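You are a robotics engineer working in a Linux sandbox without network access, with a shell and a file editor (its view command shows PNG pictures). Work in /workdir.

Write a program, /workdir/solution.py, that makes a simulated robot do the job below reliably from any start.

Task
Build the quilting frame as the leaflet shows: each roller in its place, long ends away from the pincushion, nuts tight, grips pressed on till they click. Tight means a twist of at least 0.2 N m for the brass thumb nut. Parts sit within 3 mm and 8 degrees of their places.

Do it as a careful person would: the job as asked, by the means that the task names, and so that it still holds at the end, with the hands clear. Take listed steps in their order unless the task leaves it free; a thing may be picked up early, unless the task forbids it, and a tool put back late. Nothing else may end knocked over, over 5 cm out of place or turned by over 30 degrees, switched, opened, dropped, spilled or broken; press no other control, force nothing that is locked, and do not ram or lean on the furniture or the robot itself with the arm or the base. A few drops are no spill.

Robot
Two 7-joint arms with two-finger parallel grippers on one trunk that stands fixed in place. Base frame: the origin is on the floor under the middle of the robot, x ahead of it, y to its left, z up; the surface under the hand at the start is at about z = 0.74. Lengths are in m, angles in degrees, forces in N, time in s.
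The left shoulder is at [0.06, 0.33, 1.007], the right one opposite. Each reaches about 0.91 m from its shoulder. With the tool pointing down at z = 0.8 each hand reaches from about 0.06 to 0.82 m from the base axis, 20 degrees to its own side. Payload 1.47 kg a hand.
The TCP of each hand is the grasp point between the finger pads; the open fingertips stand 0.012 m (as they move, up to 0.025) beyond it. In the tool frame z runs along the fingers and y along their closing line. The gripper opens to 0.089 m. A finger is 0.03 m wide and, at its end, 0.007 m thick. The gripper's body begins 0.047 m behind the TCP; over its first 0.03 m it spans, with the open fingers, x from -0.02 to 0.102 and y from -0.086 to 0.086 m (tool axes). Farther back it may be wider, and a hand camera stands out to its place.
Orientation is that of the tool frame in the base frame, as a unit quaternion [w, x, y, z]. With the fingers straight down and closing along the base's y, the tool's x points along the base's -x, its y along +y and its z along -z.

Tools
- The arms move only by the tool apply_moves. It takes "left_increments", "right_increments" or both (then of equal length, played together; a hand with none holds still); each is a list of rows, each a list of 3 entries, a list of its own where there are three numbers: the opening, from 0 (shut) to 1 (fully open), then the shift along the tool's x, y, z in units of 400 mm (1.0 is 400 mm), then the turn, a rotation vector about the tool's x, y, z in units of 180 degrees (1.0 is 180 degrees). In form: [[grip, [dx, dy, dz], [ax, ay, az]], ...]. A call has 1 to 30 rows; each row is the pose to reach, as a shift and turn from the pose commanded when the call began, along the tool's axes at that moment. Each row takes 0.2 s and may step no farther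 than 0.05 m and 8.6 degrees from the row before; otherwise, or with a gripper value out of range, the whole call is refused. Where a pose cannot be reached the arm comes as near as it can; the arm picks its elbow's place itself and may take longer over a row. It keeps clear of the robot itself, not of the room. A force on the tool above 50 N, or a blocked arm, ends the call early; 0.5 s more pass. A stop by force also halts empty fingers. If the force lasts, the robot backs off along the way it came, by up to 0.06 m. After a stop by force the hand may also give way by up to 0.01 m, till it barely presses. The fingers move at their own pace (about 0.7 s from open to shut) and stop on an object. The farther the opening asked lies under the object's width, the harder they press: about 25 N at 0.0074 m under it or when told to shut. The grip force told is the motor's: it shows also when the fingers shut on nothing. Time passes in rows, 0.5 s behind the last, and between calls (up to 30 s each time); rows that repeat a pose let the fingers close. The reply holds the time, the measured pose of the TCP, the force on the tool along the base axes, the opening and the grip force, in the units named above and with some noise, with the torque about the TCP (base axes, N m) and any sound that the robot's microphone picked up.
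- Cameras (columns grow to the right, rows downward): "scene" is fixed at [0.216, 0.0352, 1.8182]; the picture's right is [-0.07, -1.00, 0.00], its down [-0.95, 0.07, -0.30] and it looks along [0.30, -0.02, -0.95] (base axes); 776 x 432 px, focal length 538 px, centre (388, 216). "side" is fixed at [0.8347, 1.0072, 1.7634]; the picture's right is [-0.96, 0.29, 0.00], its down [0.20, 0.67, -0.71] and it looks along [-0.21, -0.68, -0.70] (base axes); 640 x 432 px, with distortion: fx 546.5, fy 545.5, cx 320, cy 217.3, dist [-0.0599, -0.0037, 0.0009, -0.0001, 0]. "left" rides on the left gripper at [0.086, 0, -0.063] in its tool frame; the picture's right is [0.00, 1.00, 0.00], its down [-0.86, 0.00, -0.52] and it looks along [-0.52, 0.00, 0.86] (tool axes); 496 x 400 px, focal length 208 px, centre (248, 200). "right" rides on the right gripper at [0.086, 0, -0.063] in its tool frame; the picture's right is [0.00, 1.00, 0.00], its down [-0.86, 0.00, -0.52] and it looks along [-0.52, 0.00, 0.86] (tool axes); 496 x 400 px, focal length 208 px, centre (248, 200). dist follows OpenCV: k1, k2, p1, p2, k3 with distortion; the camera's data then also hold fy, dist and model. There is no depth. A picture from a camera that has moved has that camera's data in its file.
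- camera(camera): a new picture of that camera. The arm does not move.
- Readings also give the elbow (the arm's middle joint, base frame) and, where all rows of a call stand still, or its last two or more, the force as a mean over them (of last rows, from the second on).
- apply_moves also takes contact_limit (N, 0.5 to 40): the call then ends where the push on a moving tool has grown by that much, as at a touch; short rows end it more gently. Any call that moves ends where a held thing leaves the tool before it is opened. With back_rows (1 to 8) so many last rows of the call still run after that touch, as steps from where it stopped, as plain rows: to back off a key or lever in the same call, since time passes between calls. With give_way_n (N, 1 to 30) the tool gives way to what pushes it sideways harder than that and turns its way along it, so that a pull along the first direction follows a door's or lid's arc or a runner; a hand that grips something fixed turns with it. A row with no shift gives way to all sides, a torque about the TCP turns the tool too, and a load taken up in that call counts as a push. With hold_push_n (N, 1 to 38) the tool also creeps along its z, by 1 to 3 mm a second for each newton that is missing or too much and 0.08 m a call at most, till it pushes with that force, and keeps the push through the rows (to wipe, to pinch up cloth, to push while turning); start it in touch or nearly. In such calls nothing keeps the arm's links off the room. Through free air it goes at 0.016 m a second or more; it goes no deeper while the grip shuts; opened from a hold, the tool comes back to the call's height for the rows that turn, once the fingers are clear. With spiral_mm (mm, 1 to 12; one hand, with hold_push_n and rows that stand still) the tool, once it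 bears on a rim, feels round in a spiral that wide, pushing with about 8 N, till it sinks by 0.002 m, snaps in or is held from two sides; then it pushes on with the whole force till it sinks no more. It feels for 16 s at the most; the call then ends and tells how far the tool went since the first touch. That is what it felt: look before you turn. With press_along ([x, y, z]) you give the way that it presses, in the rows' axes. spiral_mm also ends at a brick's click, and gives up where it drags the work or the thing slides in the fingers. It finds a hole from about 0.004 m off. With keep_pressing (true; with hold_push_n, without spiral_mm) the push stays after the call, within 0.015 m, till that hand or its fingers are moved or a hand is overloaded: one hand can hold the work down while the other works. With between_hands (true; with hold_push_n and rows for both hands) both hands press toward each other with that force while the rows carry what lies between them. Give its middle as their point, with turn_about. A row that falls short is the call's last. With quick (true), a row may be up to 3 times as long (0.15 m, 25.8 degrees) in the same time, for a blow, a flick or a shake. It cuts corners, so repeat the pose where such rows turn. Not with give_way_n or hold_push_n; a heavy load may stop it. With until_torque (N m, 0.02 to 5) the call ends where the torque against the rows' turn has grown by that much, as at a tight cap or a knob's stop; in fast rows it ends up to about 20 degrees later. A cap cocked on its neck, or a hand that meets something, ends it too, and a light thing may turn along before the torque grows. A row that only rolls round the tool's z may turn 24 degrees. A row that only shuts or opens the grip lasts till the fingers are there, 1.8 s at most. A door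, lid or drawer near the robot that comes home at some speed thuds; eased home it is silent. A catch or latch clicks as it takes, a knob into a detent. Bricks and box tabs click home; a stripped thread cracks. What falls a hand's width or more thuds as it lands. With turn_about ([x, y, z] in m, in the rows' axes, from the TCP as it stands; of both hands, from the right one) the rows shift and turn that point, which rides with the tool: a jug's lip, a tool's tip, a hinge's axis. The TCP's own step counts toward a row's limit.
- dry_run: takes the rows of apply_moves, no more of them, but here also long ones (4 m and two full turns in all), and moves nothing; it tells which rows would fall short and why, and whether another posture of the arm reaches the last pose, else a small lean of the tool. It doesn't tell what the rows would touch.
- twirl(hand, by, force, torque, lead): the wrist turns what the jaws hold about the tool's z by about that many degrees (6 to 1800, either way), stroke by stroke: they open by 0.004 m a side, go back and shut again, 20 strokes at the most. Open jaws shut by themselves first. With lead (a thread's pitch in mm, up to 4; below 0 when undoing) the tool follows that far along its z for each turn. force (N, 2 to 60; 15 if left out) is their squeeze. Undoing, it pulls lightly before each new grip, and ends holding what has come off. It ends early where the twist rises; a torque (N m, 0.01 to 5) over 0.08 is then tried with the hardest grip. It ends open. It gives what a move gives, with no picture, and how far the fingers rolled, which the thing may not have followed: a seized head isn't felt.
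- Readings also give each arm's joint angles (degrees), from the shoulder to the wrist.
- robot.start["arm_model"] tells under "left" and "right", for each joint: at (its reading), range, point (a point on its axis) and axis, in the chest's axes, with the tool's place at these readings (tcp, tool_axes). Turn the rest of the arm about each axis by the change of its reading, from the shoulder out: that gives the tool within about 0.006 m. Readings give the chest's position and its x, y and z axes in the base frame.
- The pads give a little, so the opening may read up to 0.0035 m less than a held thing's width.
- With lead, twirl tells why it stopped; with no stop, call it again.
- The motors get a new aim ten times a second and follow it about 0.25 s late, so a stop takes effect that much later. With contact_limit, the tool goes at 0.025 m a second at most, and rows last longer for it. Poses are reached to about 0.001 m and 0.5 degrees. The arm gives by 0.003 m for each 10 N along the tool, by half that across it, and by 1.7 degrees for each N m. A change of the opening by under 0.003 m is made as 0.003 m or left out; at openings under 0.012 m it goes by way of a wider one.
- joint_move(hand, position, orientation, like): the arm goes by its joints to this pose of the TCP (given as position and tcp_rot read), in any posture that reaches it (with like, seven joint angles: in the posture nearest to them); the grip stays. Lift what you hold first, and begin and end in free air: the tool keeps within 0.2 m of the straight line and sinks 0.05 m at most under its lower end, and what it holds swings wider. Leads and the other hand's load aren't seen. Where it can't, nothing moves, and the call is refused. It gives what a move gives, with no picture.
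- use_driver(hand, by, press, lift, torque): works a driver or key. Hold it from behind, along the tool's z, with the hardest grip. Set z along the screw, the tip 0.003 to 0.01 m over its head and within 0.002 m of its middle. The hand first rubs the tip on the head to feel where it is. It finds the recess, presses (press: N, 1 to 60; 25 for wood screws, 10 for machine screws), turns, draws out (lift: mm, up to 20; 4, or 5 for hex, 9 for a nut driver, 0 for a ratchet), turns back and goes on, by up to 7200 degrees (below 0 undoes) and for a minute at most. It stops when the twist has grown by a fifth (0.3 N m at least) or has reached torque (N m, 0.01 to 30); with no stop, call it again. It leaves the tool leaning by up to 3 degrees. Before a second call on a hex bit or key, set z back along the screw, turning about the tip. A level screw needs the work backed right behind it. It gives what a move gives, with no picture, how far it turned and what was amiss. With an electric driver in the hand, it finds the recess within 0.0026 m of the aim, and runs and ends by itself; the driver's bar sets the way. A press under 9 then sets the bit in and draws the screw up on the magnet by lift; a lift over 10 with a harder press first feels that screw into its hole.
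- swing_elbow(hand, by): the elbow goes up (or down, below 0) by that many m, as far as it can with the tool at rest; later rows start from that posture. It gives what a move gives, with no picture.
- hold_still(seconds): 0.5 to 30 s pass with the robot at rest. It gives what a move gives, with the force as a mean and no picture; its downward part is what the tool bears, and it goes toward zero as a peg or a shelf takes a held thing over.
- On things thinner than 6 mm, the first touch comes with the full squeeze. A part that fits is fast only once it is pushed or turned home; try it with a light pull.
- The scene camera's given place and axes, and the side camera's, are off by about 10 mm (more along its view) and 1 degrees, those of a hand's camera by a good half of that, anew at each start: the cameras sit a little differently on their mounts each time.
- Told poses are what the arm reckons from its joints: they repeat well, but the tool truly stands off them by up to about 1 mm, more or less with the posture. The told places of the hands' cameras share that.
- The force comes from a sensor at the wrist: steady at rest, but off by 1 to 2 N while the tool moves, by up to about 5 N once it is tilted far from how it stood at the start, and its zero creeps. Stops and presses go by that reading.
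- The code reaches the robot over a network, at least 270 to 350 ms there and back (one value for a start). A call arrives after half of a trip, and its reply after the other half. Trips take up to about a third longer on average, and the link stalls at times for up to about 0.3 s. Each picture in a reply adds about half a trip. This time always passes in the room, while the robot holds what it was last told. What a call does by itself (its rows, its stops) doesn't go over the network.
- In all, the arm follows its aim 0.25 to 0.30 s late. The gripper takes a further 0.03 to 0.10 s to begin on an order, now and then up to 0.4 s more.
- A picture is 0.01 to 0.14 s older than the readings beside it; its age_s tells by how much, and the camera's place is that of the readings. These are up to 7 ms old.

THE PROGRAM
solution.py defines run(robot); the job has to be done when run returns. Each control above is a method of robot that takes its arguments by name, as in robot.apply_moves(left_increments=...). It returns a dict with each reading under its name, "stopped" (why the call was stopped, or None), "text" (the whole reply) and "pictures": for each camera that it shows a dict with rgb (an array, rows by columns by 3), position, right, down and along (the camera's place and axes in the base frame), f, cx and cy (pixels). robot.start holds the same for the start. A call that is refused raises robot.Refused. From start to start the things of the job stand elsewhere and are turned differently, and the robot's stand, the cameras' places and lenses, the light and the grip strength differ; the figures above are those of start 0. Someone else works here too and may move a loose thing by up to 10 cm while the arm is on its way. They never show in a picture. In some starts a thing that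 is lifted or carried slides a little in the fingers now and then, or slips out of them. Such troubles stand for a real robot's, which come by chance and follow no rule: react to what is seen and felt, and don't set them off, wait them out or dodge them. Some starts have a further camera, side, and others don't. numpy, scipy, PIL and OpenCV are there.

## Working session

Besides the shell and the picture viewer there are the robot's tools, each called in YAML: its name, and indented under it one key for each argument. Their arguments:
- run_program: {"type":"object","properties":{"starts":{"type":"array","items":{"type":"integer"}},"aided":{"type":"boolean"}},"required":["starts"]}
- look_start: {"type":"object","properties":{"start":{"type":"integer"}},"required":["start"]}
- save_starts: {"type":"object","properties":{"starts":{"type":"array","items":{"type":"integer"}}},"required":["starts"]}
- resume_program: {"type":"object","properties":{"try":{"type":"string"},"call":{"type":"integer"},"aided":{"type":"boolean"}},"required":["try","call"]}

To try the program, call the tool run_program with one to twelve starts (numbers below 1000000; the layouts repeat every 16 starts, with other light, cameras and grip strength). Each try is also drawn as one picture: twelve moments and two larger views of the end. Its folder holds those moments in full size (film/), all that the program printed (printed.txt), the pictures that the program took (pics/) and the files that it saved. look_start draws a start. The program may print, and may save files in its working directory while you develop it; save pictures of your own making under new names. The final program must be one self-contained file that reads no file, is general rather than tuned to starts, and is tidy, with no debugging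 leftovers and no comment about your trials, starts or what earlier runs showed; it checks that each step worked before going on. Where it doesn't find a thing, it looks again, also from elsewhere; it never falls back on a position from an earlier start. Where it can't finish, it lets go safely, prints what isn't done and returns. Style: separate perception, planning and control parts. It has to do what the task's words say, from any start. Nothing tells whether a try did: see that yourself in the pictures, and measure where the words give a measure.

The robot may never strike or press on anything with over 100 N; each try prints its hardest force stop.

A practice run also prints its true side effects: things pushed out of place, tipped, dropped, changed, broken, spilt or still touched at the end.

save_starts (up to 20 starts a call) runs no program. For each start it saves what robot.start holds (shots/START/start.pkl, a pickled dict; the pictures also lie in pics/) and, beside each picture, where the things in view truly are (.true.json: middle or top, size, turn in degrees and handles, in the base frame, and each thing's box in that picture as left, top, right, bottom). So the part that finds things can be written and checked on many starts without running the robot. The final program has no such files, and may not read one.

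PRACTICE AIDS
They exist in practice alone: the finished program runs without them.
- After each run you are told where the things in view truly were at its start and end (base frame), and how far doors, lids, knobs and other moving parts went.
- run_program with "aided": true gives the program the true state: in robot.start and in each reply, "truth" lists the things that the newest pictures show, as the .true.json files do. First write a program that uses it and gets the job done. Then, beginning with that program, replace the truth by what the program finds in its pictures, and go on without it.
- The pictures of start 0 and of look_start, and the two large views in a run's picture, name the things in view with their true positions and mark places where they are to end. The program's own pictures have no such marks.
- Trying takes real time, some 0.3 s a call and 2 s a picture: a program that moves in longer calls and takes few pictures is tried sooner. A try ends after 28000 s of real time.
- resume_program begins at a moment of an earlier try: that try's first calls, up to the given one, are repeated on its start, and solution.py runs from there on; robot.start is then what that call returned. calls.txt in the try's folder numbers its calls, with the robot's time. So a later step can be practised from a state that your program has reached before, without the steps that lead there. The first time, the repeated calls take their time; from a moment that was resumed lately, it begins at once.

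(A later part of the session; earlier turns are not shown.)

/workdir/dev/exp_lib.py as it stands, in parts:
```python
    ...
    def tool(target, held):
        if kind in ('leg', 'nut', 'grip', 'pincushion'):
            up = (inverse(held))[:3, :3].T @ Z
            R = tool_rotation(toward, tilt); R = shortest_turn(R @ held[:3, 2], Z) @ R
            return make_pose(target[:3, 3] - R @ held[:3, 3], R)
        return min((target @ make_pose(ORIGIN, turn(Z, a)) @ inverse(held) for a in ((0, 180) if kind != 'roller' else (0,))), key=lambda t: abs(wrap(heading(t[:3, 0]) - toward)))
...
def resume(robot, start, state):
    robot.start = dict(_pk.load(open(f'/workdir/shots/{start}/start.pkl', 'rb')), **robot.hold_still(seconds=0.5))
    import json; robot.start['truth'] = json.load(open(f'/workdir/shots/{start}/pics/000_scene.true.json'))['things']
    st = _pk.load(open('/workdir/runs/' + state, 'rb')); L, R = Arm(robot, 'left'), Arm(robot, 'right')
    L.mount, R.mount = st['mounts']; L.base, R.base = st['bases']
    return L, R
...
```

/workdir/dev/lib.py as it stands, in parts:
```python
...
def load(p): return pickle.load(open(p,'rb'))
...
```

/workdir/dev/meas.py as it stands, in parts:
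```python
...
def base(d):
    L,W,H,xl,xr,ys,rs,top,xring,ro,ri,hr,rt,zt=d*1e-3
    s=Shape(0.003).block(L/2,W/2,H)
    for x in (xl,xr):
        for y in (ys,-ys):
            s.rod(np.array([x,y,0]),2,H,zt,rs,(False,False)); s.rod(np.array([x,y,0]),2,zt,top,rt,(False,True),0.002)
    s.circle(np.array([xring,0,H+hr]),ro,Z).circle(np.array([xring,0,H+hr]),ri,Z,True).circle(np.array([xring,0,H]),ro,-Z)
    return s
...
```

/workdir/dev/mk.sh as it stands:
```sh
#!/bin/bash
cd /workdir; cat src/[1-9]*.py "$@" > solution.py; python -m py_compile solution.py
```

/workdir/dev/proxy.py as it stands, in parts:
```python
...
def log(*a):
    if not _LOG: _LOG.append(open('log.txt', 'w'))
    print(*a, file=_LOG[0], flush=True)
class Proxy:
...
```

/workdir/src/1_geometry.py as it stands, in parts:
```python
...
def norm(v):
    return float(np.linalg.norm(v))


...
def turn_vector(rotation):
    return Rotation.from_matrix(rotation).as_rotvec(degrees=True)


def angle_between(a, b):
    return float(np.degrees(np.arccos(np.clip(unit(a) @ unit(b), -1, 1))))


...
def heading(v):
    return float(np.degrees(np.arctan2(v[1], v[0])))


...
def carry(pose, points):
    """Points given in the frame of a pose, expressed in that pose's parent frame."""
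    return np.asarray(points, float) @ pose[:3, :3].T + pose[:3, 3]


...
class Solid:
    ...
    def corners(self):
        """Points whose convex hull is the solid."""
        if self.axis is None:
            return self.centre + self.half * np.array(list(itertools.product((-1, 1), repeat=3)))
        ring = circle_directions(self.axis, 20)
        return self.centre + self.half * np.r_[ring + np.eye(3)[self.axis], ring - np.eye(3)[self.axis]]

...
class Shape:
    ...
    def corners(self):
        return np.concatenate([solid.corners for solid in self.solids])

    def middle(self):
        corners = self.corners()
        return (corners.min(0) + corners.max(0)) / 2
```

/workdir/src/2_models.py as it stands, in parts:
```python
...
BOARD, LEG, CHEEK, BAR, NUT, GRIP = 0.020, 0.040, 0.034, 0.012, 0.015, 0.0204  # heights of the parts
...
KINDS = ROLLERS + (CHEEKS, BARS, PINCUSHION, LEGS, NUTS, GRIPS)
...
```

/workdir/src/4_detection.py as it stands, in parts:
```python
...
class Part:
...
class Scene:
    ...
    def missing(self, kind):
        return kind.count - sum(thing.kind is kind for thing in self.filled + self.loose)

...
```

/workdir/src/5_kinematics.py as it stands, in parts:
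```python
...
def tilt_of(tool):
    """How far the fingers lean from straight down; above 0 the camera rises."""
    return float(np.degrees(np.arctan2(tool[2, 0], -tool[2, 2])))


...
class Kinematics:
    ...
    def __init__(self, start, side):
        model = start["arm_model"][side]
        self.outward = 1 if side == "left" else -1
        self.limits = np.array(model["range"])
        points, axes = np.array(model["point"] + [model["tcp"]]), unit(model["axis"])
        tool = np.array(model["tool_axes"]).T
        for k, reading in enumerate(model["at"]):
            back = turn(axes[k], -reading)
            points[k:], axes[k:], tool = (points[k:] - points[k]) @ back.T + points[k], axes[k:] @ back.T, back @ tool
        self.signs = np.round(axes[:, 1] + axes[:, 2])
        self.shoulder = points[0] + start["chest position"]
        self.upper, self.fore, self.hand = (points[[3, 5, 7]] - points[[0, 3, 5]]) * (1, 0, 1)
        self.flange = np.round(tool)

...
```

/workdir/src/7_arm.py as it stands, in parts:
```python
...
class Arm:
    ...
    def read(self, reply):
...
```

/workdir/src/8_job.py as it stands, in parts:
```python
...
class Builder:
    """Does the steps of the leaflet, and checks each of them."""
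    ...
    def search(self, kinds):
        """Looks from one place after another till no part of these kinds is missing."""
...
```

```bash
cd /workdir; cat src/7_arm.py; cat dev/plan.py dev/proxy.py dev/lib.py dev/det.py
```

```text
# ======================================================================================
# Control
# ======================================================================================

class Setback(Exception):
    """A step did not work; it may be tried again."""


class Arm:
    """Moves one arm and keeps its latest readings."""

    def __init__(self, robot, side):
        self.robot, self.side = robot, side
        self.kinematics = Kinematics(robot.start, side)
        self.mount = TOLD_MOUNT
        self.asked_opening = FULL_OPENING
        self.held = None  # the part in the hand, with its pose in the tool's frame
        self.other = None
        self.engaged = False  # whether it has to stay where it is while the other arm works
        self.read(robot.start)
        self.home = self.joints

    def read(self, reply):
        def own(name):
            return np.array(reply[f"{self.side}_{name}"])

        self.pose = make_pose(own("position"), Rotation.from_quat(np.roll(own("tcp_rot"), -1)).as_matrix())
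        self.joints, self.opening = own("joint angles"), float(own("opening"))
        self.force, self.torque = own("ft_force"), own("torque")
        self.heard = " ".join(line for line in reply["text"].splitlines() if line.startswith("heard"))

    def call(self, control, **arguments):
        """Runs a control of the robot and tells why it was stopped, if it was."""
        try:
            reply = getattr(self.robot, control)(**arguments)
        except self.robot.Refused as refusal:
            raise Setback(f"the {self.side} arm refused a move: {refusal}") from refusal
        self.read(reply)
        if reply["stopped"]:
            self.other.read(reply)
        if self.held and self.opening < self.held.kind.width - 0.007:
            name, self.held = self.held.kind.name, None
            raise Setback(f"the {name} slipped out of the {self.side} hand")
        return reply["stopped"]

    def load_points(self):
        return carry(self.held.pose, part_points(self.held.kind)) if self.held else np.zeros((0, 3))

    def row(self, pose, opening):
        step = inverse(self.pose) @ pose
        return [float(np.clip(opening / FULL_OPENING, 0, 1)), (step[:3, 3] / 0.4).tolist(), (turn_vector(step[:3, :3]) / 180).tolist()]

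    def play(self, poses, opening=None, **options):
        """Plays one row for each pose. Tells whether it ended at a touch; a touch that was not asked for is a setback."""
        self.asked_opening = self.asked_opening if opening is None else opening
        for k in range(0, len(poses), 30):
            start, rows = self.pose, poses[k:k + 30]
            stopped = self.call("apply_moves", **{f"{self.side}_increments": [self.row(pose, self.asked_opening) for pose in rows]}, **options)
            if stopped and "row's line" in stopped:
                self.pose = nearest_on_way([start] + rows, self.pose[:3, 3])
            if stopped and "contact_limit" not in options:
                raise Setback(f"the {self.side} arm was {stopped}")
            if stopped or "hold_push_n" in options:
                return bool(stopped)
            if gap(self.pose, rows[-1])[0] > 0.012:
                raise Setback(f"the {self.side} arm fell short")
            self.pose = rows[-1]
        return False

    def move(self, *targets, step=0.025, wait=0, **options):
        """Goes straight from pose to pose, by a step a row at most, and then waits for so many rows."""
        poses = []
        for start, target in zip((self.pose,) + targets, targets):
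            distance, angle = gap(start, target)
            count = max(1, int(np.ceil(max(distance / step, angle / 7))))
            poses += [between(start, target, (k + 1) / count) for k in range(count)]
        return self.play(poses + poses[-1:] * wait, **options)

    def shift(self, by, **options):
        return self.move(shifted(self.pose, by), **options)

    def set_opening(self, opening):
        self.play([self.pose] * 2, opening)

    def rise(self):
        """Goes straight up till the hand and its load can pass over everything."""
        above = travel_pose(self.pose, self.load_points())
        if above[2, 3] > self.pose[2, 3] + 0.002:
            self.move(shifted(self.pose, min(0.008, above[2, 3] - self.pose[2, 3]) * Z), above)

    def swing_to(self, joints, pose=None):
        """Goes to a posture by the joints."""
        pose = self.kinematics.forward(joints) if pose is None else pose
        quaternion = np.roll(Rotation.from_matrix(pose[:3, :3]).as_quat(), 1)
        stopped = self.call("joint_move", hand=self.side, position=pose[:3, 3].tolist(), orientation=quaternion.tolist(), like=joints.tolist())
        if stopped or gap(self.pose, pose)[0] > 0.012:
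            raise Setback(f"the {self.side} arm did not arrive: {stopped}")
        self.pose = pose

    def picture(self):
        return self.robot.camera(camera=self.side)["pictures"][self.side]

    def look(self):
        view = View(self.picture(), self.mount, self.opening, self.side)
        self.pose = view.tool
        return view
exec(open('/workdir/dev/det.py').read().split("if __name__")[0])
class FakeRobot:
    Refused=Exception
    def __init__(s,st): s.start=load(f'/workdir/shots/{st}/start.pkl')
def scene_for(s):
    M=load('dev/mounts.pkl'); run=f'runs/005_start{s}'
    V={n:View(load(f'{run}/{n}.pkl'),M[run,'left' if 'left' in n else 'right'],0.0888,n[:4]) for n in ('left0','right0','leftc0','leftc1','leftc2','rightc0','rightc1','left1','right1')}
    sc=Scene(); sc.find_mat([V['left0'],V['right0']]); sc.find_base([V['left0'],V['right0']]); sc.find_parts(list(V.values())); return sc
def d(v): return f"h{heading(np.cross(v.tool[:3,1],-Z)):.0f} t{tilt_of(v.tool):.0f} c{v.cost:.1f}"
def dry(sc,s):
    B=Builder(FakeRobot(s)); B.scene=sc; out=[]
    for arm in B.arms[::-1]: arm.home=plan_home(Room(sc),arm); arm.joints=arm.home
    for seats in B.steps:
        n=0
        while (op:=[x for x in seats if x not in sc.filled]) and n<9:
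            t0=time.time(); n+=1
            try: part,goal,tr=B.choose(op)
            except Setback as e: out.append(f'FAIL {e}'); sc.filled.append(op[0]); continue
            arm=tr.arm; r1=Room(sc).route(arm,tr.pick.joints); arm.joints=tr.pick.joints; sc.loose.remove(part); arm.held=Part(part.kind,tr.pick.hold); r2=Room(sc).route(arm,tr.place.joints); arm.held=None; arm.joints=tr.place.joints
            r3=Room(sc).route(arm,arm.home); 
            extra=''
            if part.kind is GRIPS and goal.seat:
                arm.engaged=True; bs=plan_backstop(Room(sc),arm.other,sc.base@make_pose((ROLLER_X,goal.seat.pose[1,3],AXLE_Z))); arm.engaged=False; extra=f' bs{bs.cost:.1f}' if bs else ' NO BACKSTOP'
            arm.joints=arm.home
            routes=''.join(str(len(r)) if r else 'X' for r in (r1,r2,r3))
            out.append(f"{part.kind.name[:5]}{'' if goal.seat else ' RELAY'} {arm.side[0]} {d(tr.pick)} > {d(tr.place)}{'' if routes=='111' else ' R'+routes}{extra} {time.time()-t0:.0f}s")
            sc.filled.append(goal.seat) if goal.seat else sc.loose.append(Part(part.kind,goal.pose))
        if seats[0].kind is NUTS:
            for seat in seats:
                st=plan_strokes(Room(sc,seat),B.arms,carry(sc.base,seat.pose[:3,3])); out.append(f'strokes {st.arm.side[0]} t{st.tilt} {st.first}..{st.last}' if st else 'NO STROKES')
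    print(s,sc.base[:2,3].round(3),' | '.join(out),flush=True)
if __name__=='__main__':
    for s in map(int,sys.argv[1:]): dry(scene_for(s),s)


# ---------------------------------------------------------------- dev only
import pickle as _pk, time as _tm, os as _os
np.set_printoptions(precision=4, suppress=True, linewidth=170)
_LOG = []
def log(*a):
    if not _LOG: _LOG.append(open('log.txt', 'w'))
    print(*a, file=_LOG[0], flush=True)
class Proxy:
    def __init__(s, r):
        s.r = r; s.start = r.start; s.Refused = r.Refused; s.n = 0; s.truth = r.start.get('truth'); s.verbose = True; s.openings = {k: r.start.get(k + '_opening') for k in ('left', 'right')}
    def __getattr__(s, name):
        f = getattr(s.r, name)
        def call(**k):
            s.n += 1
            try: d = f(**k)
            except s.Refused as e:
                log(f'  #{s.n} {name} REFUSED {e}'); raise
            if name == 'camera':
                P = d['pictures'][k['camera']]
                _pk.dump(dict({a: (np.asarray(b) if a == 'rgb' else b) for a, b in dict(P).items()}, truth=d.get('truth'), opening=s.openings.get(k['camera'])), open(f'p{s.n:04d}_{k["camera"]}.pkl', 'wb'))
                s.truth = d.get('truth')
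                if s.verbose: log(f'  #{s.n} camera {k["camera"]}', *[l for l in d['text'].split('\n') if 'sound' in l or 'click' in l or 'thud' in l])
            elif name != 'dry_run':
                sides = [k['hand']] if 'hand' in k else [x for x in ('left', 'right') if x + '_increments' in k] or ['left', 'right']
                for x in ('left', 'right'): s.openings[x] = d[x + '_opening']
                extra = ' | '.join(l for l in d['text'].split('\n') if not l.startswith(('truth', ' ', '{', '[', 't:', 'left_', 'right_', 'chest', 'stopped', 'left joints allow', 'right joints allow')))[:400]
                opts = {a: (round(b, 3) if isinstance(b, float) else b) for a, b in k.items() if 'increments' not in a and a not in ('hand', 'position', 'orientation', 'like', 'press_along', 'turn_about')}
                for x in sides:
                    log(f'  #{s.n} t={d["t"]:.1f} {name[:5]} {x[0]} {len(k.get(x + "_increments", [])) or ""} {opts or ""} p={(np.array(d[x + "_position"]) * 1000).round(1).tolist()} o={d[x + "_opening"] * 1000:.1f} g={d[x + "_grasp_force"]} F={d[x + "_ft_force"]} T={d[x + "_torque"]}', 'STOP ' + str(d['stopped']) if d['stopped'] else '', extra)
            return d
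        return call
import glob,pickle,sys,time
exec(''.join(open(f).read() for f in sorted(glob.glob('/workdir/src/[1-9]*.py'))))
np.set_printoptions(precision=3,suppress=True,linewidth=170)
def load(p): return pickle.load(open(p,'rb'))
def draw(view,items,sc=3,crop=None,col=(0,255,0)):
    im=cv2.resize(view.rgb.astype(np.uint8),None,fx=sc,fy=sc,interpolation=cv2.INTER_CUBIC); allp=[]
    for sh,pose in items:
        p,t=visible_edges(view,sh,pose); uv=(view.project(p)+0.5)*sc-0.5; allp.append(uv)
        for u in uv: cv2.circle(im,tuple(np.round(u*8).astype(int)),5,col,-1,cv2.LINE_AA,3)
    if crop:
        c=(view.project(carry(items[0][1],items[0][0].middle()))*sc).astype(int); im=cv2.copyMakeBorder(im,crop,crop,crop,crop,0); c=np.clip(c,0,[496*sc,400*sc])
        im=im[c[1]:c[1]+2*crop,c[0]:c[0]+2*crop]
    return im
def montage(ims,cols,out='/workdir/pics/t.png'):
    h=max(i.shape[0] for i in ims);w=max(i.shape[1] for i in ims); M=np.zeros((h*((len(ims)+cols-1)//cols),w*cols,3),np.uint8)
    for k,i in enumerate(ims): M[k//cols*h:k//cols*h+i.shape[0],k%cols*w:k%cols*w+i.shape[1]]=i
    cv2.imwrite(out,M[...,::-1])
def mount_vec(m): return np.r_[(m[:3,3]-TOLD_MOUNT[:3,3])*1000,turn_vector(TOLD_MOUNT[:3,:3].T@m[:3,:3])]
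exec(open('/workdir/dev/lib.py').read())
import json
def T(s):
    out={}
    for f in glob.glob(f'/workdir/shots/{s%16}/pics/*.true.json'):
        for t in json.load(open(f))['things']: out[(t['name'],tuple(t['centre']))]=t
    return list(out.values())
def report(sc,th):
    out=[]
    for p in sc.loose:
        k=p.kind.name.split()[-1]; c=[t for t in th if k in t['name']]; m=carry(p.pose,p.kind.shape.middle())
        t=min(c,key=lambda t:norm(m-t['centre'])) if c else None; tilt=angle_between(p.pose[:3,2],Z)
        if t is not None and norm(m-t['centre'])<0.02:
            e=(m-t['centre'])*1000; bad=norm(e)>5 or (k!='roller' and abs(min(tilt,180-tilt*(k=='leg'))-t['tilt'])>6)
            if bad or p.score<0.65: out.append(f"{p.kind.name} s{p.score:.2f} e{e.round(0)} tilt {tilt:.0f}/{t['tilt']}")
        elif k not in('grip','nut') or p.score<0.65 or tilt>3: out.append(f"{p.kind.name}? s{p.score:.2f} {m.round(3)} tilt {tilt:.0f}")
    print('  missing',{k.name:sc.missing(k) for k in KINDS if sc.missing(k)},'; '.join(out))
if __name__=='__main__':
  M=load('dev/mounts.pkl'); ims=[]
  for s in map(int,sys.argv[1:]):
    run=f'runs/005_start{s}'; th=T(s); b=[t for t in th if 'base' in t['name']][0]
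    V={n:View(load(f'{run}/{n}.pkl'),M[run,'left' if 'left' in n else 'right'],0.0888,n[:4]) for n in ('left0','right0','leftc0','leftc1','leftc2','rightc0','rightc1','left1','right1')}
    sc=Scene(); t0=time.time(); sc.find_mat([V['left0'],V['right0']]); t1=time.time(); sc.find_base([V['left0'],V['right0']]); t2=time.time()
    sc.find_parts(list(V.values())); t3=time.time()
    print(s,'mat',(sc.mat[:2,3]-b['centre'][:2]).round(4),round(heading(sc.mat[:3,0]),1),'base',(sc.base[:2,3]-b['centre'][:2]).round(4),round(heading(sc.base[:3,0])-b['yaw'],1),np.round([t1-t0,t2-t1,t3-t2],1))
    report(sc,th)
```

```bash
cd /workdir; cat src/8_job.py
```

```text
def search_pattern(pitch, along, across, count):
    """Offsets on a square grid, the likeliest first, given how far off the aim may be along and across the tool."""
    offsets = pitch * np.array(list(itertools.product(range(-5, 6), repeat=2)))
    return offsets[np.argsort(((offsets / (along, across)) ** 2).sum(1), kind="stable")[:count]]


class Builder:
    """Does the steps of the leaflet, and checks each of them."""

    def __init__(self, robot):
        self.robot, self.scene = robot, Scene()
        self.arms = left, right = Arm(robot, "left"), Arm(robot, "right")
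        left.other, right.other = right, left
        self.steps = leaflet_steps()
        self.last_seen = None  # where a part was when it went missing

    # ---- Getting about

    def travel(self, arm, pose, joints):
        if not arm.other.engaged:
            self.go_home(arm.other)
        self.swing(arm, joints, pose)

    def swing(self, arm, joints, pose=None):
        arm.rise()
        if not arm.held and arm.asked_opening < FULL_OPENING:
            arm.set_opening(FULL_OPENING)
        route = Room(self.scene).route(arm, joints)
        if route is None:
            raise Setback(f"the {arm.side} arm has no clear way")
        for via in route[:-1]:
            arm.swing_to(via)
        arm.swing_to(joints, pose)

    def go_home(self, arm):
        if np.abs(arm.joints - arm.home).max() > 8:
            self.swing(arm, arm.home)

    def look_at(self, point, toward=0, arms=None):
        """Brings the arm that gets there best over a point."""
        room = Room(self.scene)
        (cost, pose, joints), arm = min(((plan_look(room, arm, point, toward), arm) for arm in arms or self.arms), key=lambda option: option[0][0])
        if cost >= IMPOSSIBLE:
            raise Setback("no camera gets over a place")
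        self.travel(arm, pose, joints)
        arm.call("hold_still", seconds=0.5)
        return arm

    # ---- Finding things

    def survey(self):
        """Finds how the cameras sit, then the mat, the base and the loose parts."""
        scene = self.scene
        pictures = {arm: [self.robot.start["pictures"][arm.side]] for arm in self.arms}

        def views():
            for arm in self.arms:
                arm.mount = calibrate_mount(pictures[arm])
            return [View(picture, arm.mount, FULL_OPENING, arm.side) for arm in self.arms for picture in pictures[arm][1:]]

        for ahead, height, tilt in ((0.42, 1.05, 31), (0.46, 1.14, 31), (0.36, 1.10, 20)):
            for arm, y in zip(self.arms[::-1], (-0.22, 0.28)):
                pose = make_pose((ahead, y, height), tool_rotation(0, tilt))
                joints, costs = easy_postures(arm, pose)
                arm.swing_to(joints[costs.argmin()], pose)
                arm.set_opening(FULL_OPENING)
                pictures[arm].append(arm.picture())
            overview = views()
            if scene.find_mat(overview) and scene.find_base(overview):
                break
        else:
            raise Setback("the mat and the base are not to be seen")
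        for arm in self.arms[::-1]:
            arm.home = plan_home(Room(scene), arm)
        for arm, places in zip(self.arms, ((0.33, 0.12), (-0.10, -0.31))):
            for y in places:
                self.look_at(carry(scene.mat, (-0.15, y, 0)), arms=[arm])
                pictures[arm].append(arm.picture())
        overview = views()
        scene.find_mat(overview)
        scene.find_base(overview)
        scene.find_parts(overview)

    def search(self, kinds):
        """Looks from one place after another till no part of these kinds is missing."""
        places = [] if self.last_seen is None else [(self.last_seen, 0), (self.last_seen, 50)]
        places += [(carry(self.scene.mat, (x, y, 0)), toward) for toward in (30, -40) for x in (-0.15, 0.04) for y in (0.36, 0.12, -0.12, -0.36)]
        self.last_seen, views = None, []
        for point, toward in places:
            if all(self.scene.missing(kind) <= 0 for kind in kinds):
                return
            with contextlib.suppress(Setback):
                views = [self.look_at(point * (1, 1, 0) + MAT * Z, toward).look()] + views[:2]
                self.scene.track_frame(views[0])
                self.scene.forget_moved(views[0])
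                self.scene.find_parts(views)

    def find_frame(self, arm):
        """Finds the base again from high up."""
        views = []
        for y, toward in ((0, 0), (0.1, 30), (-0.1, -30)):
            views.append(self.look_at(self.scene.base[:3, 3] + (-0.04, y, 0.05), toward, [arm]).look())
            if self.scene.find_base(views):
                return
        raise Setback("the base is not to be seen")

    # ---- Taking and putting down

    def choose(self, seats):
        """The part to move next, where to, and how. Parts from the left go to seats on the left."""
        options = []
        for kind in dict.fromkeys(seat.kind for seat in seats):
            parts = sorted((part for part in self.scene.loose if part.kind is kind), key=lambda part: part.middle()[1])
            goals = sorted((self.goal(seat) for seat in seats if seat.kind is kind), key=lambda goal: goal.pose[1, 3])
            options += [(abs(i - j), part, goal) for i, part in enumerate(parts) for j, goal in enumerate(goals)]
        options.sort(key=lambda option: option[1].setbacks + (option[0] > 0) * 0.5)
        direct = None
        for _, part, goal in options[:8]:
            transfer = plan_transfer(Room(self.scene, part), self.arms, part, goal)
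            if transfer and (direct is None or transfer.cost < direct[2].cost):
                direct = part, goal, transfer
            if direct and direct[2].cost < 10:
                break
        if direct:
            return direct
        for _, part, goal in options[:4]:
            relay = plan_relay(Room(self.scene, part), self.arms, part, goal)
            if relay:
                return part, *relay
        raise Setback(f"there is no way to take a {seats[0].kind.name}" if options else f"no {seats[0].kind.name} is to be seen")

    def goal(self, seat):
        return Goal(self.scene.base @ seat.pose, seat.drop, seat)

    def take(self, part, goal, transfer):
        """Looks at a part from far and from near, takes it, and tells how it is to be put at the goal."""
        scene, arm, kind, pick = self.scene, transfer.arm, part.kind, transfer.pick
        part.setbacks += 1
        self.travel(arm, pick.above, pick.joints)
        arm.call("hold_still", seconds=0.5)
        far = arm.look()
        self.last_seen = part.middle()
        scene.forget_moved(far)
        scene.find_parts([far])
        if part not in scene.loose:
            raise Setback(f"a {kind.name} is not where it was")
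        rise = np.clip(Room(scene).lifts([pick.tool], hand_points(FULL_OPENING))[0, -1] + 0.012, 0.045, pick.above[2, 3] - pick.tool[2, 3])
        arm.move(shifted(pick.tool, rise * Z), wait=2)
        near = arm.look()
        others = [other for other in scene.loose if other is not part]
        seen = scene.identify([near, far], kind, part.middle(), heading(part.pose[:3, 0]), others)
        if seen is None or seen.score < FOUND:
            scene.loose.remove(part)
            raise Setback(f"a {kind.name} is not where it was")
        part.pose = seen.pose
        transfer = plan_transfer(Room(scene, part), [arm], part, goal, keep=pick.tool)
        if transfer is None or gap(transfer.pick.tool, pick.tool)[0] > 0.02 or gap(transfer.pick.tool, pick.tool)[1] > 25:
            raise Setback(f"a {kind.name} lies otherwise than it seemed")
        pick = transfer.pick
        arm.move(shifted(pick.tool, rise * Z), opening=pick.opening, wait=2)
        if arm.move(pick.tool, step=0.005, contact_limit=4) and arm.pose[2, 3] > pick.tool[2, 3] + 0.003:
            raise Setback(f"the hand met something over a {kind.name}")
        hold = inverse(arm.pose) @ pick.tool @ pick.hold
        hold[1, 3] = 0
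        arm.set_opening(0)
        if abs(arm.opening - kind.width + 0.001) > 0.004:
            arm.set_opening(pick.opening)
            raise Setback(f"the hand did not close on a {kind.name}")
        scene.loose.remove(part)
        arm.held = Part(kind, hold)
        arm.rise()
        return transfer.place

    def let_go(self, arm, way=Z):
        kind, arm.held = arm.held.kind, None
        arm.set_opening(kind.width + 0.006)
        arm.shift(0.03 * way, step=0.01, wait=2)

    def set_down(self, arm, goal, place):
        """Puts the held part on a free spot of the mat."""
        kind, scene = arm.held.kind, self.scene
        self.last_seen = goal.pose[:3, 3]
        self.travel(arm, place.above, place.joints)
        arm.call("hold_still", seconds=0.5)
        view = arm.look()
        arm.held.pose = held_pose(view, arm.held)
        scene.forget_moved(view, arm.held)
        tool = aligned(arm.pose, arm.held, goal.pose)
        arm.move(shifted(tool, 0.05 * Z))
        if arm.move(shifted(tool, (place.raised - 0.001) * Z), step=0.005, contact_limit=3) and arm.pose[2, 3] > tool[2, 3] + 0.008:
            raise Setback(f"the spot for a {kind.name} is not free")
        self.let_go(arm)
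        scene.loose.append(Part(kind, goal.pose))
        arm.rise()

    def put_away(self, arm):
        """Gets rid of a held part, on any free spot."""
        room, kind = Room(self.scene), arm.held.kind
        for rest in [rest for rest in kind.rests if not rest.on_rack][:2]:
            for pose in itertools.islice(free_spots(room, kind, rest, carry(self.scene.mat, (-0.1, 0, 0)) * (1, 0, 1) + arm.pose[1, 3] * Y), 12):
                place = reachable(room, arm, kind, possible_places(room, kind, arm.held.pose, Goal(pose)), 30)
                if place:
                    return self.set_down(arm, Goal(pose), place)
        raise Setback(f"there is no free spot for a {kind.name}")

    # ---- Putting parts on the frame

    def aim(self, arm, seat):
        """Sees the held part and its seat in one picture, and gives the tool's pose with the part on the seat."""
        view = arm.look()
        arm.held.pose = held_pose(view, arm.held)
        hiding = [(seat.kind.shape, view.tool @ arm.held.pose)]
        if not self.scene.track_frame(view, hiding):
            raise Setback("the base is not where it was")
        return aligned(arm.pose, arm.held, self.scene.locate(view, seat, hiding))

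    def feel_in(self, arm, tool, way, entry, depth, pattern):
        """Taps round the aim till the part goes on by a depth, and gives the aim that worked."""
        across = unit(np.cross(np.cross(way, tool[:3, 1]), way))
        along, level = np.cross(way, across), entry
        for a, b in pattern:
            aim = shifted(tool, a * along + b * across)
            back = shifted(arm.pose, (level + 0.0025 - (arm.pose[:3, 3] - tool[:3, 3]) @ way) * way)
            rows = [back, shifted(aim, (level + 0.0025) * way)] + [shifted(aim, d * way) for d in np.arange(level + 0.0025, entry - depth - 0.0014, -0.0015)]
            if not arm.play(rows, contact_limit=2.5):
                return aim
            reached = (arm.pose[:3, 3] - tool[:3, 3]) @ way
            if reached < entry - depth + 0.002:
                return aim
            level = max(reached, entry - 0.002)
        raise Setback(f"the {arm.held.kind.name} does not go on")

    def slide_home(self, arm, tool, drop):
        """Lowers a part that has gone on; where it binds, the hand gives way to the side."""
        for _ in range(3):
            free = arm.force
            if not arm.move(tool, step=0.005, contact_limit=4) or arm.pose[2, 3] - tool[2, 3] < drop:
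                return
            push = (arm.force - free) * (1, 1, 0)
            tool = shifted(tool, np.clip(0.0005 * push, -0.0015, 0.0015))

    def put_on(self, arm, seat, place):
        """Takes the held part to its seat and puts it on."""
        kind = seat.kind
        self.last_seen = carry(self.scene.base, seat.pose[:3, 3])
        self.travel(arm, place.above, place.joints)
        way = self.scene.base[:3, :3] @ seat.pose[:3, 2]
        arm.move(first_look(place.tool, arm.held, way), step=0.015, wait=3)
        tool = self.aim(arm, seat)
        if gap(tool, place.tool)[0] > 0.02 or gap(tool, place.tool)[1] > 8:
            place = reachable(Room(self.scene), arm, kind, possible_places(Room(self.scene), kind, arm.held.pose, self.goal(seat)), 30, tool)
            if place is None:
                raise Setback(f"the {kind.name} cannot be put on as it is held")
            return self.put_on(arm, seat, place)
        if kind is GRIPS:
            return self.press_on(arm, seat, tool, way)
        arm.move(make_pose((*tool[:2, 3], arm.pose[2, 3]), tool[:3, :3]), step=0.01)
        if kind in ROLLERS + (PINCUSHION,):
            if arm.move(shifted(tool, (seat.entry + 0.016) * Z), step=0.005, wait=2, contact_limit=4):
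                raise Setback(f"the {kind.name} met something on its way down")
            tool = self.aim(arm, seat)
        arm.move(shifted(tool, (seat.entry + 0.005) * Z), step=0.005, contact_limit=3)
        if kind in ROLLERS:
            tool = self.feel_in(arm, tool, Z, seat.entry, seat.entry - 0.001, search_pattern(0.0015, 2, 1, 21))
        elif kind is PINCUSHION:
            tool = self.feel_in(arm, tool, Z, seat.entry, seat.entry, search_pattern(0.0025, 1.5, 1, 21))
        else:
            tool = self.feel_in(arm, tool, Z, seat.entry, 0.007, search_pattern(0.0012, 1.8, 1, 45))
        raised = Room(self.scene).squeeze([tool], kind.width + 0.006)[0][0]
        self.slide_home(arm, shifted(tool, (0.007 if kind is NUTS else min(raised, seat.drop)) * Z), 0.003)
        self.let_go(arm)
        self.confirm(arm, seat)

    def confirm(self, arm, seat):
        """Looks whether a part that was let go sits on its seat."""
        view = arm.look()
        self.scene.track_frame(view, [(seat.kind.shape, self.scene.base @ seat.pose)])
        height = self.scene.height_over_seat(view, seat)
        if height is None:
            raise Setback(f"the {seat.kind.name} is not on its seat")
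        self.scene.filled.append(seat)

    def press_on(self, arm, seat, tool, way):
        """Presses a grip on its axle till it clicks, while the other hand stands behind the roller."""
        other = arm.other
        roller = self.scene.base @ make_pose((ROLLER_X, seat.pose[1, 3], AXLE_Z))
        arm.engaged = True
        backstop = plan_backstop(Room(self.scene), other, roller)
        if backstop is None:
            raise Setback("no hand can back the roller")
        self.travel(other, backstop.above, backstop.joints)
        other.engaged = True
        other.set_opening(0)
        if other.move(backstop.tool, step=0.005, contact_limit=4):
            raise Setback("the hand met something behind the roller")
        if not other.shift(0.022 * way, step=0.0015, contact_limit=2):
            raise Setback("the hand did not find the roller's short end")
        ready = shifted(tool, (seat.entry + 0.018) * way)
        arm.move(make_pose((*ready[:2, 3], arm.pose[2, 3]), ready[:3, :3]))
        if arm.move(ready, step=0.005, wait=2, contact_limit=4):
            raise Setback("the grip met something on its way down")
        tool = self.aim(arm, seat)
        arm.move(shifted(tool, (seat.entry + 0.005) * way), step=0.005, contact_limit=3)
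        self.feel_in(arm, tool, way, seat.entry, 0.007, search_pattern(0.0014, 1.5, 1, 37))
        clicked = False
        for force in (22, 28, 33):
            arm.play([arm.pose] * 15, hold_push_n=force, press_along=(arm.pose[:3, :3].T @ -way).tolist())
            clicked = "snap" in arm.heard or "click" in arm.heard
            if clicked:
                break
        arm.shift(0.00045 * force * way, step=0.002)
        self.let_go(arm, way)
        other.shift(-0.015 * way, step=0.005)
        other.rise()
        arm.engaged = other.engaged = False
        self.confirm(arm, seat)
        arm.rise()
        if not clicked:
            print("A grip was pressed on without a click being heard.")

    # ---- Nuts

    def tighten(self, seat):
        """Runs a nut down stroke by stroke till the pads slip on it, and checks the twist."""
        scene = self.scene
        low = carry(scene.base, seat.pose[:3, 3])
        strokes = plan_strokes(Room(scene, seat), self.arms, low)
        if strokes is None:
            raise Setback("no hand can turn a nut")
        arm, tilt, first, last = strokes.arm, strokes.tilt, strokes.first, strokes.last
        nut = low + 0.006 * Z
        step = 20 if tilt == 0 else 8

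        def arc(start, end, step, lead=0.0):
            count = int(np.ceil(abs(end - start) / step))
            return [stroke_pose(nut - lead * (start - toward) / 360 * Z, toward, tilt) for toward in np.linspace(start, end, count + 1)[1:]]

        def grip_and_turn(end, step, lead):
            arm.play([stroke_pose(nut, first, tilt)] * 3 + arc(first, end, step, lead), 0, quick=step > 8)
            return arm.torque + np.cross(arm.pose[:3, 3] - nut, arm.force)

        def go_back(end):
            arm.play([stroke_pose(nut, end, tilt)] * 2 + arc(end, first, step), STROKE_OPENING, quick=step > 8)

        tool = stroke_pose(nut, strokes.middle, tilt)
        self.travel(arm, travel_pose(tool), Room(scene).posture(arm, travel_pose(tool), strokes.joints, 30)[1])
        arm.move(shifted(tool, 0.022 * Z), opening=STROKE_OPENING, wait=2)
        views = [arm.look()]
        scene.track_frame(views[0])
        nut = locate_nut(views, carry(scene.base, seat.pose[:3, 3]) + 0.005 * Z, 0.001)
        arm.move(shifted(stroke_pose(nut, strokes.middle, tilt), 0.020 * Z))
        if arm.move(stroke_pose(nut, strokes.middle, tilt), step=0.005, contact_limit=4) and gap(arm.pose, stroke_pose(nut, strokes.middle, tilt))[0] > 0.003:
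            raise Setback("the hand met something at a nut")
        go_back(strokes.middle)
        idle, twist = None, 0.0
        for count in range(int(9 * 360 / (first - last))):
            loaded = grip_and_turn(last, step, 0.001)
            nut[2] = max(nut[2] - 0.001 * (first - last) / 360, low[2] - 0.001)
            if idle is not None and count % 4 and (loaded - idle)[2] < 0.13:
                go_back(last)
                continue
            arm.play([stroke_pose(nut, last, tilt)] * 4, STROKE_OPENING)
            idle = arm.torque + np.cross(arm.pose[:3, 3] - nut, arm.force)
            views = [arm.look()]
            arm.play(arc(last, first, step) + [stroke_pose(nut, first, tilt)] * 2, quick=step > 8)
            nut = locate_nut(views + [arm.look()], nut, 0.002)
            twist = (loaded - idle)[2]
            if twist > 0.13 and nut[2] < low[2] + 0.0025:
                break
        else:
            raise Setback("a nut does not run down")
        end = max(last, first - 60)
        for _ in range(2):
            loaded = grip_and_turn(end, 20, 0)
            arm.play([arm.pose] * 3, STROKE_OPENING)
            twist = (loaded - arm.torque - np.cross(arm.pose[:3, 3] - nut, arm.force))[2]
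            go_back(end)
        arm.shift(0.03 * Z, step=0.01, wait=2)
        scene.track_frame(arm.look())
        return twist

    # ---- The job

    def recover(self):
        """After a setback: frees and lifts the hands, and makes sure of where the frame is."""
        for arm in self.arms:
            arm.engaged = False
            arm.rise()
        for arm in self.arms:
            if arm.held:
                self.find_frame(arm)
                self.put_away(arm)

    def fill(self, seats):
        """Does one step of the leaflet."""
        setbacks = 0
        while any(seat not in self.scene.filled for seat in seats):
            try:
                if setbacks:
                    self.recover()
                open_seats = [seat for seat in seats if seat not in self.scene.filled]
                kinds = {seat.kind for seat in open_seats}
                self.search(kinds)
                part, goal, transfer = self.choose(open_seats)
                place = self.take(part, goal, transfer)
                if goal.seat:
                    self.put_on(transfer.arm, goal.seat, place)
                else:
                    self.set_down(transfer.arm, goal, place)
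            except Setback as setback:
                print(f"Setback: {setback}.")
                setbacks += 1
                if setbacks > 6 + 2 * len(seats):
                    raise

    def build(self):
        self.survey()
        for seats in self.steps:
            self.fill(seats)
            for seat in seats if seats[0].kind is NUTS else ():
                self.tighten(seat)

    def finish(self):
        for arm in self.arms:
            self.go_home(arm)


def run(robot):
    builder = Builder(robot)
    try:
        builder.build()
    except Setback as setback:
        print(f"Giving up: {setback}.")
    builder.finish()
```

View /workdir/start0/pics/000_side.png

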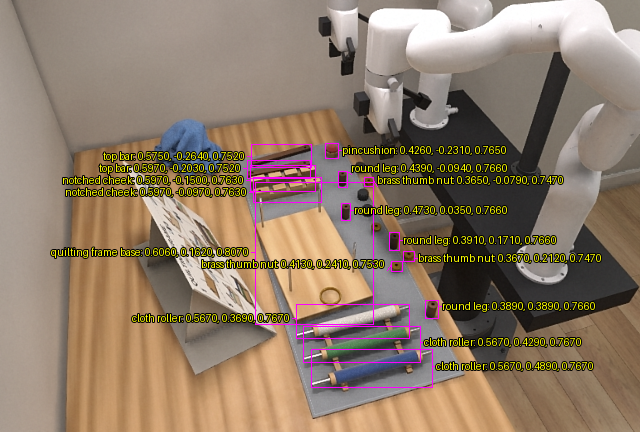

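```bash
cd /workdir; python - <<'E'
import re
p='src/1_geometry.py'; s=open(p).read()
s=s.replace("""        corners = self.corners()
        return (corners.min(0) + corners.max(0)) / 2""","""        corners = self.corners() if self.solids else self.edges[:, 0]
        return (corners.min(0) + corners.max(0)) / 2""")
open(p,'w').write(s)
E
time python dev/plan.py 4 8
```

```text
4 [0.707 0.138] leg r h75 t-0 c0.5 > h45 t-1 c2.3 1s | leg r h45 t30 c1.7 > h30 t30 c2.2 1s | leg l h45 t-0 c0.5 > h-15 t0 c2.1 1s | leg l h105 t30 c2.1 > h-60 t31 c2.4 1s | cheek r h0 t10 c0.6 > h0 t10 c0.9 0s | cheek l h0 t30 c2.0 > h0 t30 c0.9 0s | blue  l h1 t30 c2.6 > h-90 t30 c2.1 0s | white l h0 t-0 c0.5 > h-90 t0 c2.6 0s | green l h0 t-0 c0.6 > h-90 t0 c2.3 0s | bar r h-143 t10 c1.9 > h0 t13 c1.0 0s | bar RELAY r h0 t-0 c0.6 > h90 t0 c0.7 0s | bar l h-90 t0 c0.6 > h0 t-0 c0.8 0s | nut l h0 t10 c1.2 > h-45 t10 c0.3 0s | nut r h15 t30 c3.8 > h30 t30 c1.4 1s | nut l h15 t-0 c0.6 > h45 t-0 c0.2 0s | nut l h-0 t10 c1.6 > h-150 t-14 c1.5 0s | strokes l t30 60..-84 | strokes l t0 132..-156 | strokes l t40 28..-76 | strokes l t0 116..-172 | grip r h15 t-24 c1.2 > h90 t66 c5.9 bs1.4 1s | grip r h135 t-24 c1.7 > h90 t66 c5.0 R121 bs1.4 1s | grip RELAY l h-0 t10 c1.2 > h-150 t10 c0.8 2s | grip r h30 t-14 c1.2 > h90 t76 c14.2 R121 bs0.9 0s | pincu l h-165 t-0 c1.2 > h90 t-0 c0.7 1s
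8 [0.558 0.035] leg r h-0 t-0 c0.9 > h60 t-1 c2.1 1s | leg r h75 t-0 c0.6 > h45 t-0 c2.1 1s | leg l h-45 t0 c0.8 > h-75 t0 c2.1 1s | leg r h-175 t-24 c2.7 > h-30 t66 c5.3 0s | cheek r h-0 t-0 c0.6 > h-0 t0 c0.2 0s | cheek r h-0 t0 c0.6 > h-0 t0 c0.6 0s | blue  l h0 t10 c1.4 > h-90 t11 c0.4 0s | white l h0 t10 c0.9 > h-90 t11 c2.3 0s | green l h0 t10 c0.9 > h-90 t11 c2.2 0s | bar r h-0 t0 c1.0 > h-0 t0 c0.5 0s | bar r h1 t20 c2.0 > h-0 t20 c1.3 0s | nut r h75 t-0 c0.8 > h90 t-1 c0.3 1s | nut r h60 t0 c0.6 > h135 t-1 c0.3 1s | nut l h-0 t-14 c1.4 > h-75 t-13 c0.5 0s | nut r h-0 t10 c1.0 > h105 t9 c0.7 0s | strokes l t0 108..-180 | strokes l t0 116..-172 | strokes r t0 172..-116 | strokes l t0 92..-196 | grip r h-15 t-24 c1.4 > h90 t65 c4.7 bs0.8 1s | grip r h30 t-24 c1.4 > h90 t65 c4.8 R121 bs0.8 1s | grip RELAY l h-65 t-0 c0.7 > h-90 t-5 c0.7 4s | grip r h-90 t70 c9.6 > h90 t69 c11.7 R121 bs0.7 0s | pincu r h-60 t10 c1.1 > h90 t9 c1.3 1s
real	0m39.311s
user	0m38.764s
sys	0m0.429s
```

```bash
cd /workdir; (python dev/plan.py 1 3 5 > /tmp/a.txt 2>&1 &  python dev/plan.py 7 10 13 > /tmp/b.txt 2>&1; wait); cat /tmp/a.txt /tmp/b.txt | python -c "
import sys,re
for l in sys.stdin:
    parts=l.strip().split(' | ')
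    print(parts[0][:18], ' | '.join(p for p in parts if re.search(r'FAIL|RELAY|NO |X|grip|strokes|c\d\d|c[6-9]\.',p)))
"; cat dev/lg.sh
```

```text
1 [0.556 0.088] le strokes l t0 108..-180 | strokes l t0 124..-164 | strokes l t0 108..-180 | strokes l t0 100..-188 | grip r h30 t-24 c2.4 > h90 t66 c4.8 bs0.7 1s | grip r h45 t-24 c1.3 > h90 t66 c5.0 R121 bs1.2 1s | grip r h15 t-19 c1.2 > h90 t71 c12.3 R121 bs0.7 1s
3 [0.657 0.087] le strokes l t0 108..-180 | strokes l t0 124..-164 | strokes r t30 92..-52 | strokes l t0 108..-180 | grip r h30 t-24 c1.3 > h90 t66 c4.8 R121 bs0.9 1s | grip r h105 t-24 c1.6 > h90 t66 c4.8 bs0.7 1s | grip r h45 t-14 c0.8 > h90 t76 c12.5 R121 bs0.8 1s
5 [0.559 0.088] le FAIL there is no way to take a cheek | bar RELAY r h-0 t0 c0.5 > h90 t-0 c0.6 0s | nut r h-1 t70 c11.1 > h-60 t-19 c1.7 R121 0s | FAIL no nut is to be seen | strokes l t0 108..-180 | strokes l t0 124..-164 | strokes l t0 108..-180 | strokes l t0 100..-188 | grip r h30 t-24 c1.5 > h90 t65 c4.8 bs1.2 1s | grip r h15 t-24 c1.4 > h90 t65 c4.9 R121 bs1.2 1s | grip r h-15 t-14 c1.4 > h90 t75 c12.6 bs0.7 0s
7 [0.609 0.136] le strokes l t0 108..-180 | strokes l t0 132..-156 | strokes r t0 172..-116 | strokes l t0 108..-180 | grip r h15 t-24 c1.8 > h90 t65 c5.0 bs1.2 1s | grip r h60 t-24 c1.3 > h90 t65 c6.4 R121 bs1.2 1s | grip r h150 t-14 c1.7 > h90 t75 c13.9 R121 bs0.7 0s
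10 [0.608 0.138] l strokes l t0 108..-180 | strokes l t0 132..-156 | strokes l t0 108..-180 | strokes l t0 108..-180 | grip r h30 t-19 c1.1 > h90 t70 c6.8 bs1.2 1s | grip r h15 t-24 c1.4 > h90 t65 c6.5 R121 bs0.7 1s | FAIL there is no way to take a grip
13 [0.668 0.073] l strokes l t0 -28..-180 | strokes l t0 124..-164 | strokes r t30 92..-44 | strokes l t0 108..-180 | grip r h30 t-24 c1.3 > h92 t65 c4.7 bs0.8 1s | grip r h165 t-24 c1.7 > h92 t65 c4.8 R121 bs1.0 1s | grip r h30 t-14 c0.9 > h92 t75 c12.4 R121 bs0.8 0s
#!/bin/bash
sed -e 's/stopped in row \([0-9]*\) ([a-z]* hand): /r\1 /' -e 's/; the commanded pose.*//' -e 's/the force on the tool changed by as much as was asked/touch/' -e "s/'contact_limit'/cl/" -e "s/, /,/g" -e "s/'//g" "$@"
```

```bash
cd /workdir; cat > dev/trace.py <<'E'


import traceback as _tb
_ROBOT = []
def _d(v): return f"h{heading(np.cross(v.tool[:3,1],-Z)):.0f} t{tilt_of(v.tool):.0f} c{v.cost:.1f} up{v.raised*1000:.1f}"
def _mm(p): return (np.asarray(p) * 1000).round(1).tolist()
def _truth(name, near):
    c = [t for t in (_ROBOT[0].truth or []) if name in t['name']]
    if not c: return ''
    t = min(c, key=lambda t: norm(np.array(t['centre']) - near))
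    return f" TRUTH-mine {_mm(np.array(t['centre']) - near)} tilt {t.get('tilt')} yaw {t.get('yaw')}"
def _wrap(cls, name, after=None, before=None):
    f = getattr(cls, name) if cls else globals()[name]
    def g(*a, **k):
        if before: log(before(*a, **k))
        t0 = _tm.process_time()
        r = f(*a, **k)
        if after: log(after(r, *a, **k), f'cpu{_tm.process_time() - t0:.1f}' if _tm.process_time() - t0 > 1.5 else '')
        return r
    setattr(cls, name, g) if cls else globals().__setitem__(name, g)
def _part(p): return f"{p.kind.name} {_mm(p.middle())} tilt{angle_between(p.pose[:3,2],Z):.0f} s{p.score:.2f}"
def _save(b):
    _pk.dump(dict(mat=b.scene.mat, base=b.scene.base, rack=b.scene.rack, mounts={a.side: a.mount for a in b.arms}, homes={a.side: a.home for a in b.arms},
                  filled=[(i, j) for i, seats in enumerate(b.steps) for j, s in enumerate(seats) if s in b.scene.filled],
                  loose=[(KINDS.index(p.kind), p.pose, p.score) for p in b.scene.loose], arm_model=b.robot.start['arm_model']), open(f's{b.robot.n:04d}.pkl', 'wb'))
    return f'STATE {b.robot.n}'
_wrap(Builder, 'survey', lambda r, b: f"SURVEY base {_mm(b.scene.base[:3,3])} {heading(b.scene.base[:3,0]):.1f} missing { {k.name: b.scene.missing(k) for k in KINDS if b.scene.missing(k)} }")
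_wrap(Builder, 'choose', lambda r, b, seats: f"CHOOSE {_part(r[0])} {'seat' + str(_mm(r[1].seat.pose[:2,3])) if r[1].seat else 'RELAY'} {r[2].arm.side} {_d(r[2].pick)} > {_d(r[2].place)}", lambda b, seats: _save(b))
_wrap(Builder, 'take', lambda r, b, part, goal, tr: f" TOOK {_part(part)} place {_d(r)}")
_wrap(Builder, 'aim', lambda r, b, arm, seat: f" AIM {_mm(r[:3,3])} base {_mm(b.scene.base[:2,3])} {heading(b.scene.base[:3,0]):.2f} seat-base {_mm(carry(r @ arm.held.pose, arm.held.kind.middle) - carry(b.scene.base @ seat.pose, arm.held.kind.middle))}")
_wrap(None, 'held_pose', lambda r, view, held: f" HELD shift {_mm(carry(r, held.kind.middle) - carry(held.pose, held.kind.middle))} turn {turn_vector(r[:3,:3] @ held.pose[:3,:3].T).round(1)}")
_wrap(Builder, 'feel_in', lambda r, b, arm, tool, *a: f" FELT offset(tool) {_mm(tool[:3,:3].T @ (r[:3,3] - tool[:3,3]))} n={b.robot.n}")
_wrap(Scene, 'height_over_seat', lambda r, sc, view, seat: f" HEIGHT {seat.kind.name} {None if r is None else round(r * 1000, 1)}" + _truth(seat.kind.name.split()[-1], carry(sc.base @ seat.pose, seat.kind.shape.middle())))
_wrap(None, 'locate_nut', lambda r, views, guess, hs: f" NUT {_mm(r)} {'(not seen)' if r is guess else ''}" + _truth('nut', r + 0.0075 * Z))
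_wrap(None, 'plan_strokes', lambda r, *a: f"STROKES {r and (r.arm.side, r.tilt, r.first, r.last)}")
_wrap(Builder, 'tighten', lambda r, b, seat: f" TWIST {r}", lambda b, seat: _save(b))
_wrap(Builder, 'look_at', before=lambda b, point, *a, **k: f" LOOK {_mm(point)}")
_print = print
def print(*a, **k):
    log('PRINT', *a) if 'file' not in k else None
    _print(*a, **k)
_run = run
def run(robot):
    _ROBOT.append(Proxy(robot))
    try:
        if 'arm_model' not in robot.start: return _resume(_ROBOT[0])
        _run(_ROBOT[0])
    except Exception:
        log(_tb.format_exc()); _print(_tb.format_exc()[-600:])
    log('END cpu', _tm.process_time())
def _resume(robot):
    cfg = open('/workdir/dev/resume.txt').read().split()
    S = _pk.load(open(cfg[0], 'rb')); robot.n = int(cfg[0][-8:-4])
    robot.start = dict(robot.start, arm_model=S['arm_model'])
    if 'left_position' not in robot.start: robot.start = dict(robot.hold_still(seconds=0.5), arm_model=S['arm_model'])
    def survey(b):
        sc = b.scene; sc.mat, sc.base, sc.rack = S['mat'], S['base'], S['rack']
        sc.filled = [b.steps[i][j] for i, j in S['filled']]; sc.loose = [Part(KINDS[k], p, s) for k, p, s in S['loose']]
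        for a in b.arms: a.mount, a.home, a.asked_opening = S['mounts'][a.side], S['homes'][a.side], a.opening
    Builder.survey = survey
    exec(' '.join(cfg[1:]), globals())
    _run(robot)
    log('END cpu', _tm.process_time())
E
cat > dev/mkd.sh <<'E'
#!/bin/bash
/workdir/dev/mk.sh /workdir/dev/proxy.py /workdir/dev/trace.py
E
chmod +x dev/mkd.sh; dev/mkd.sh
```

```text
(no output)
```

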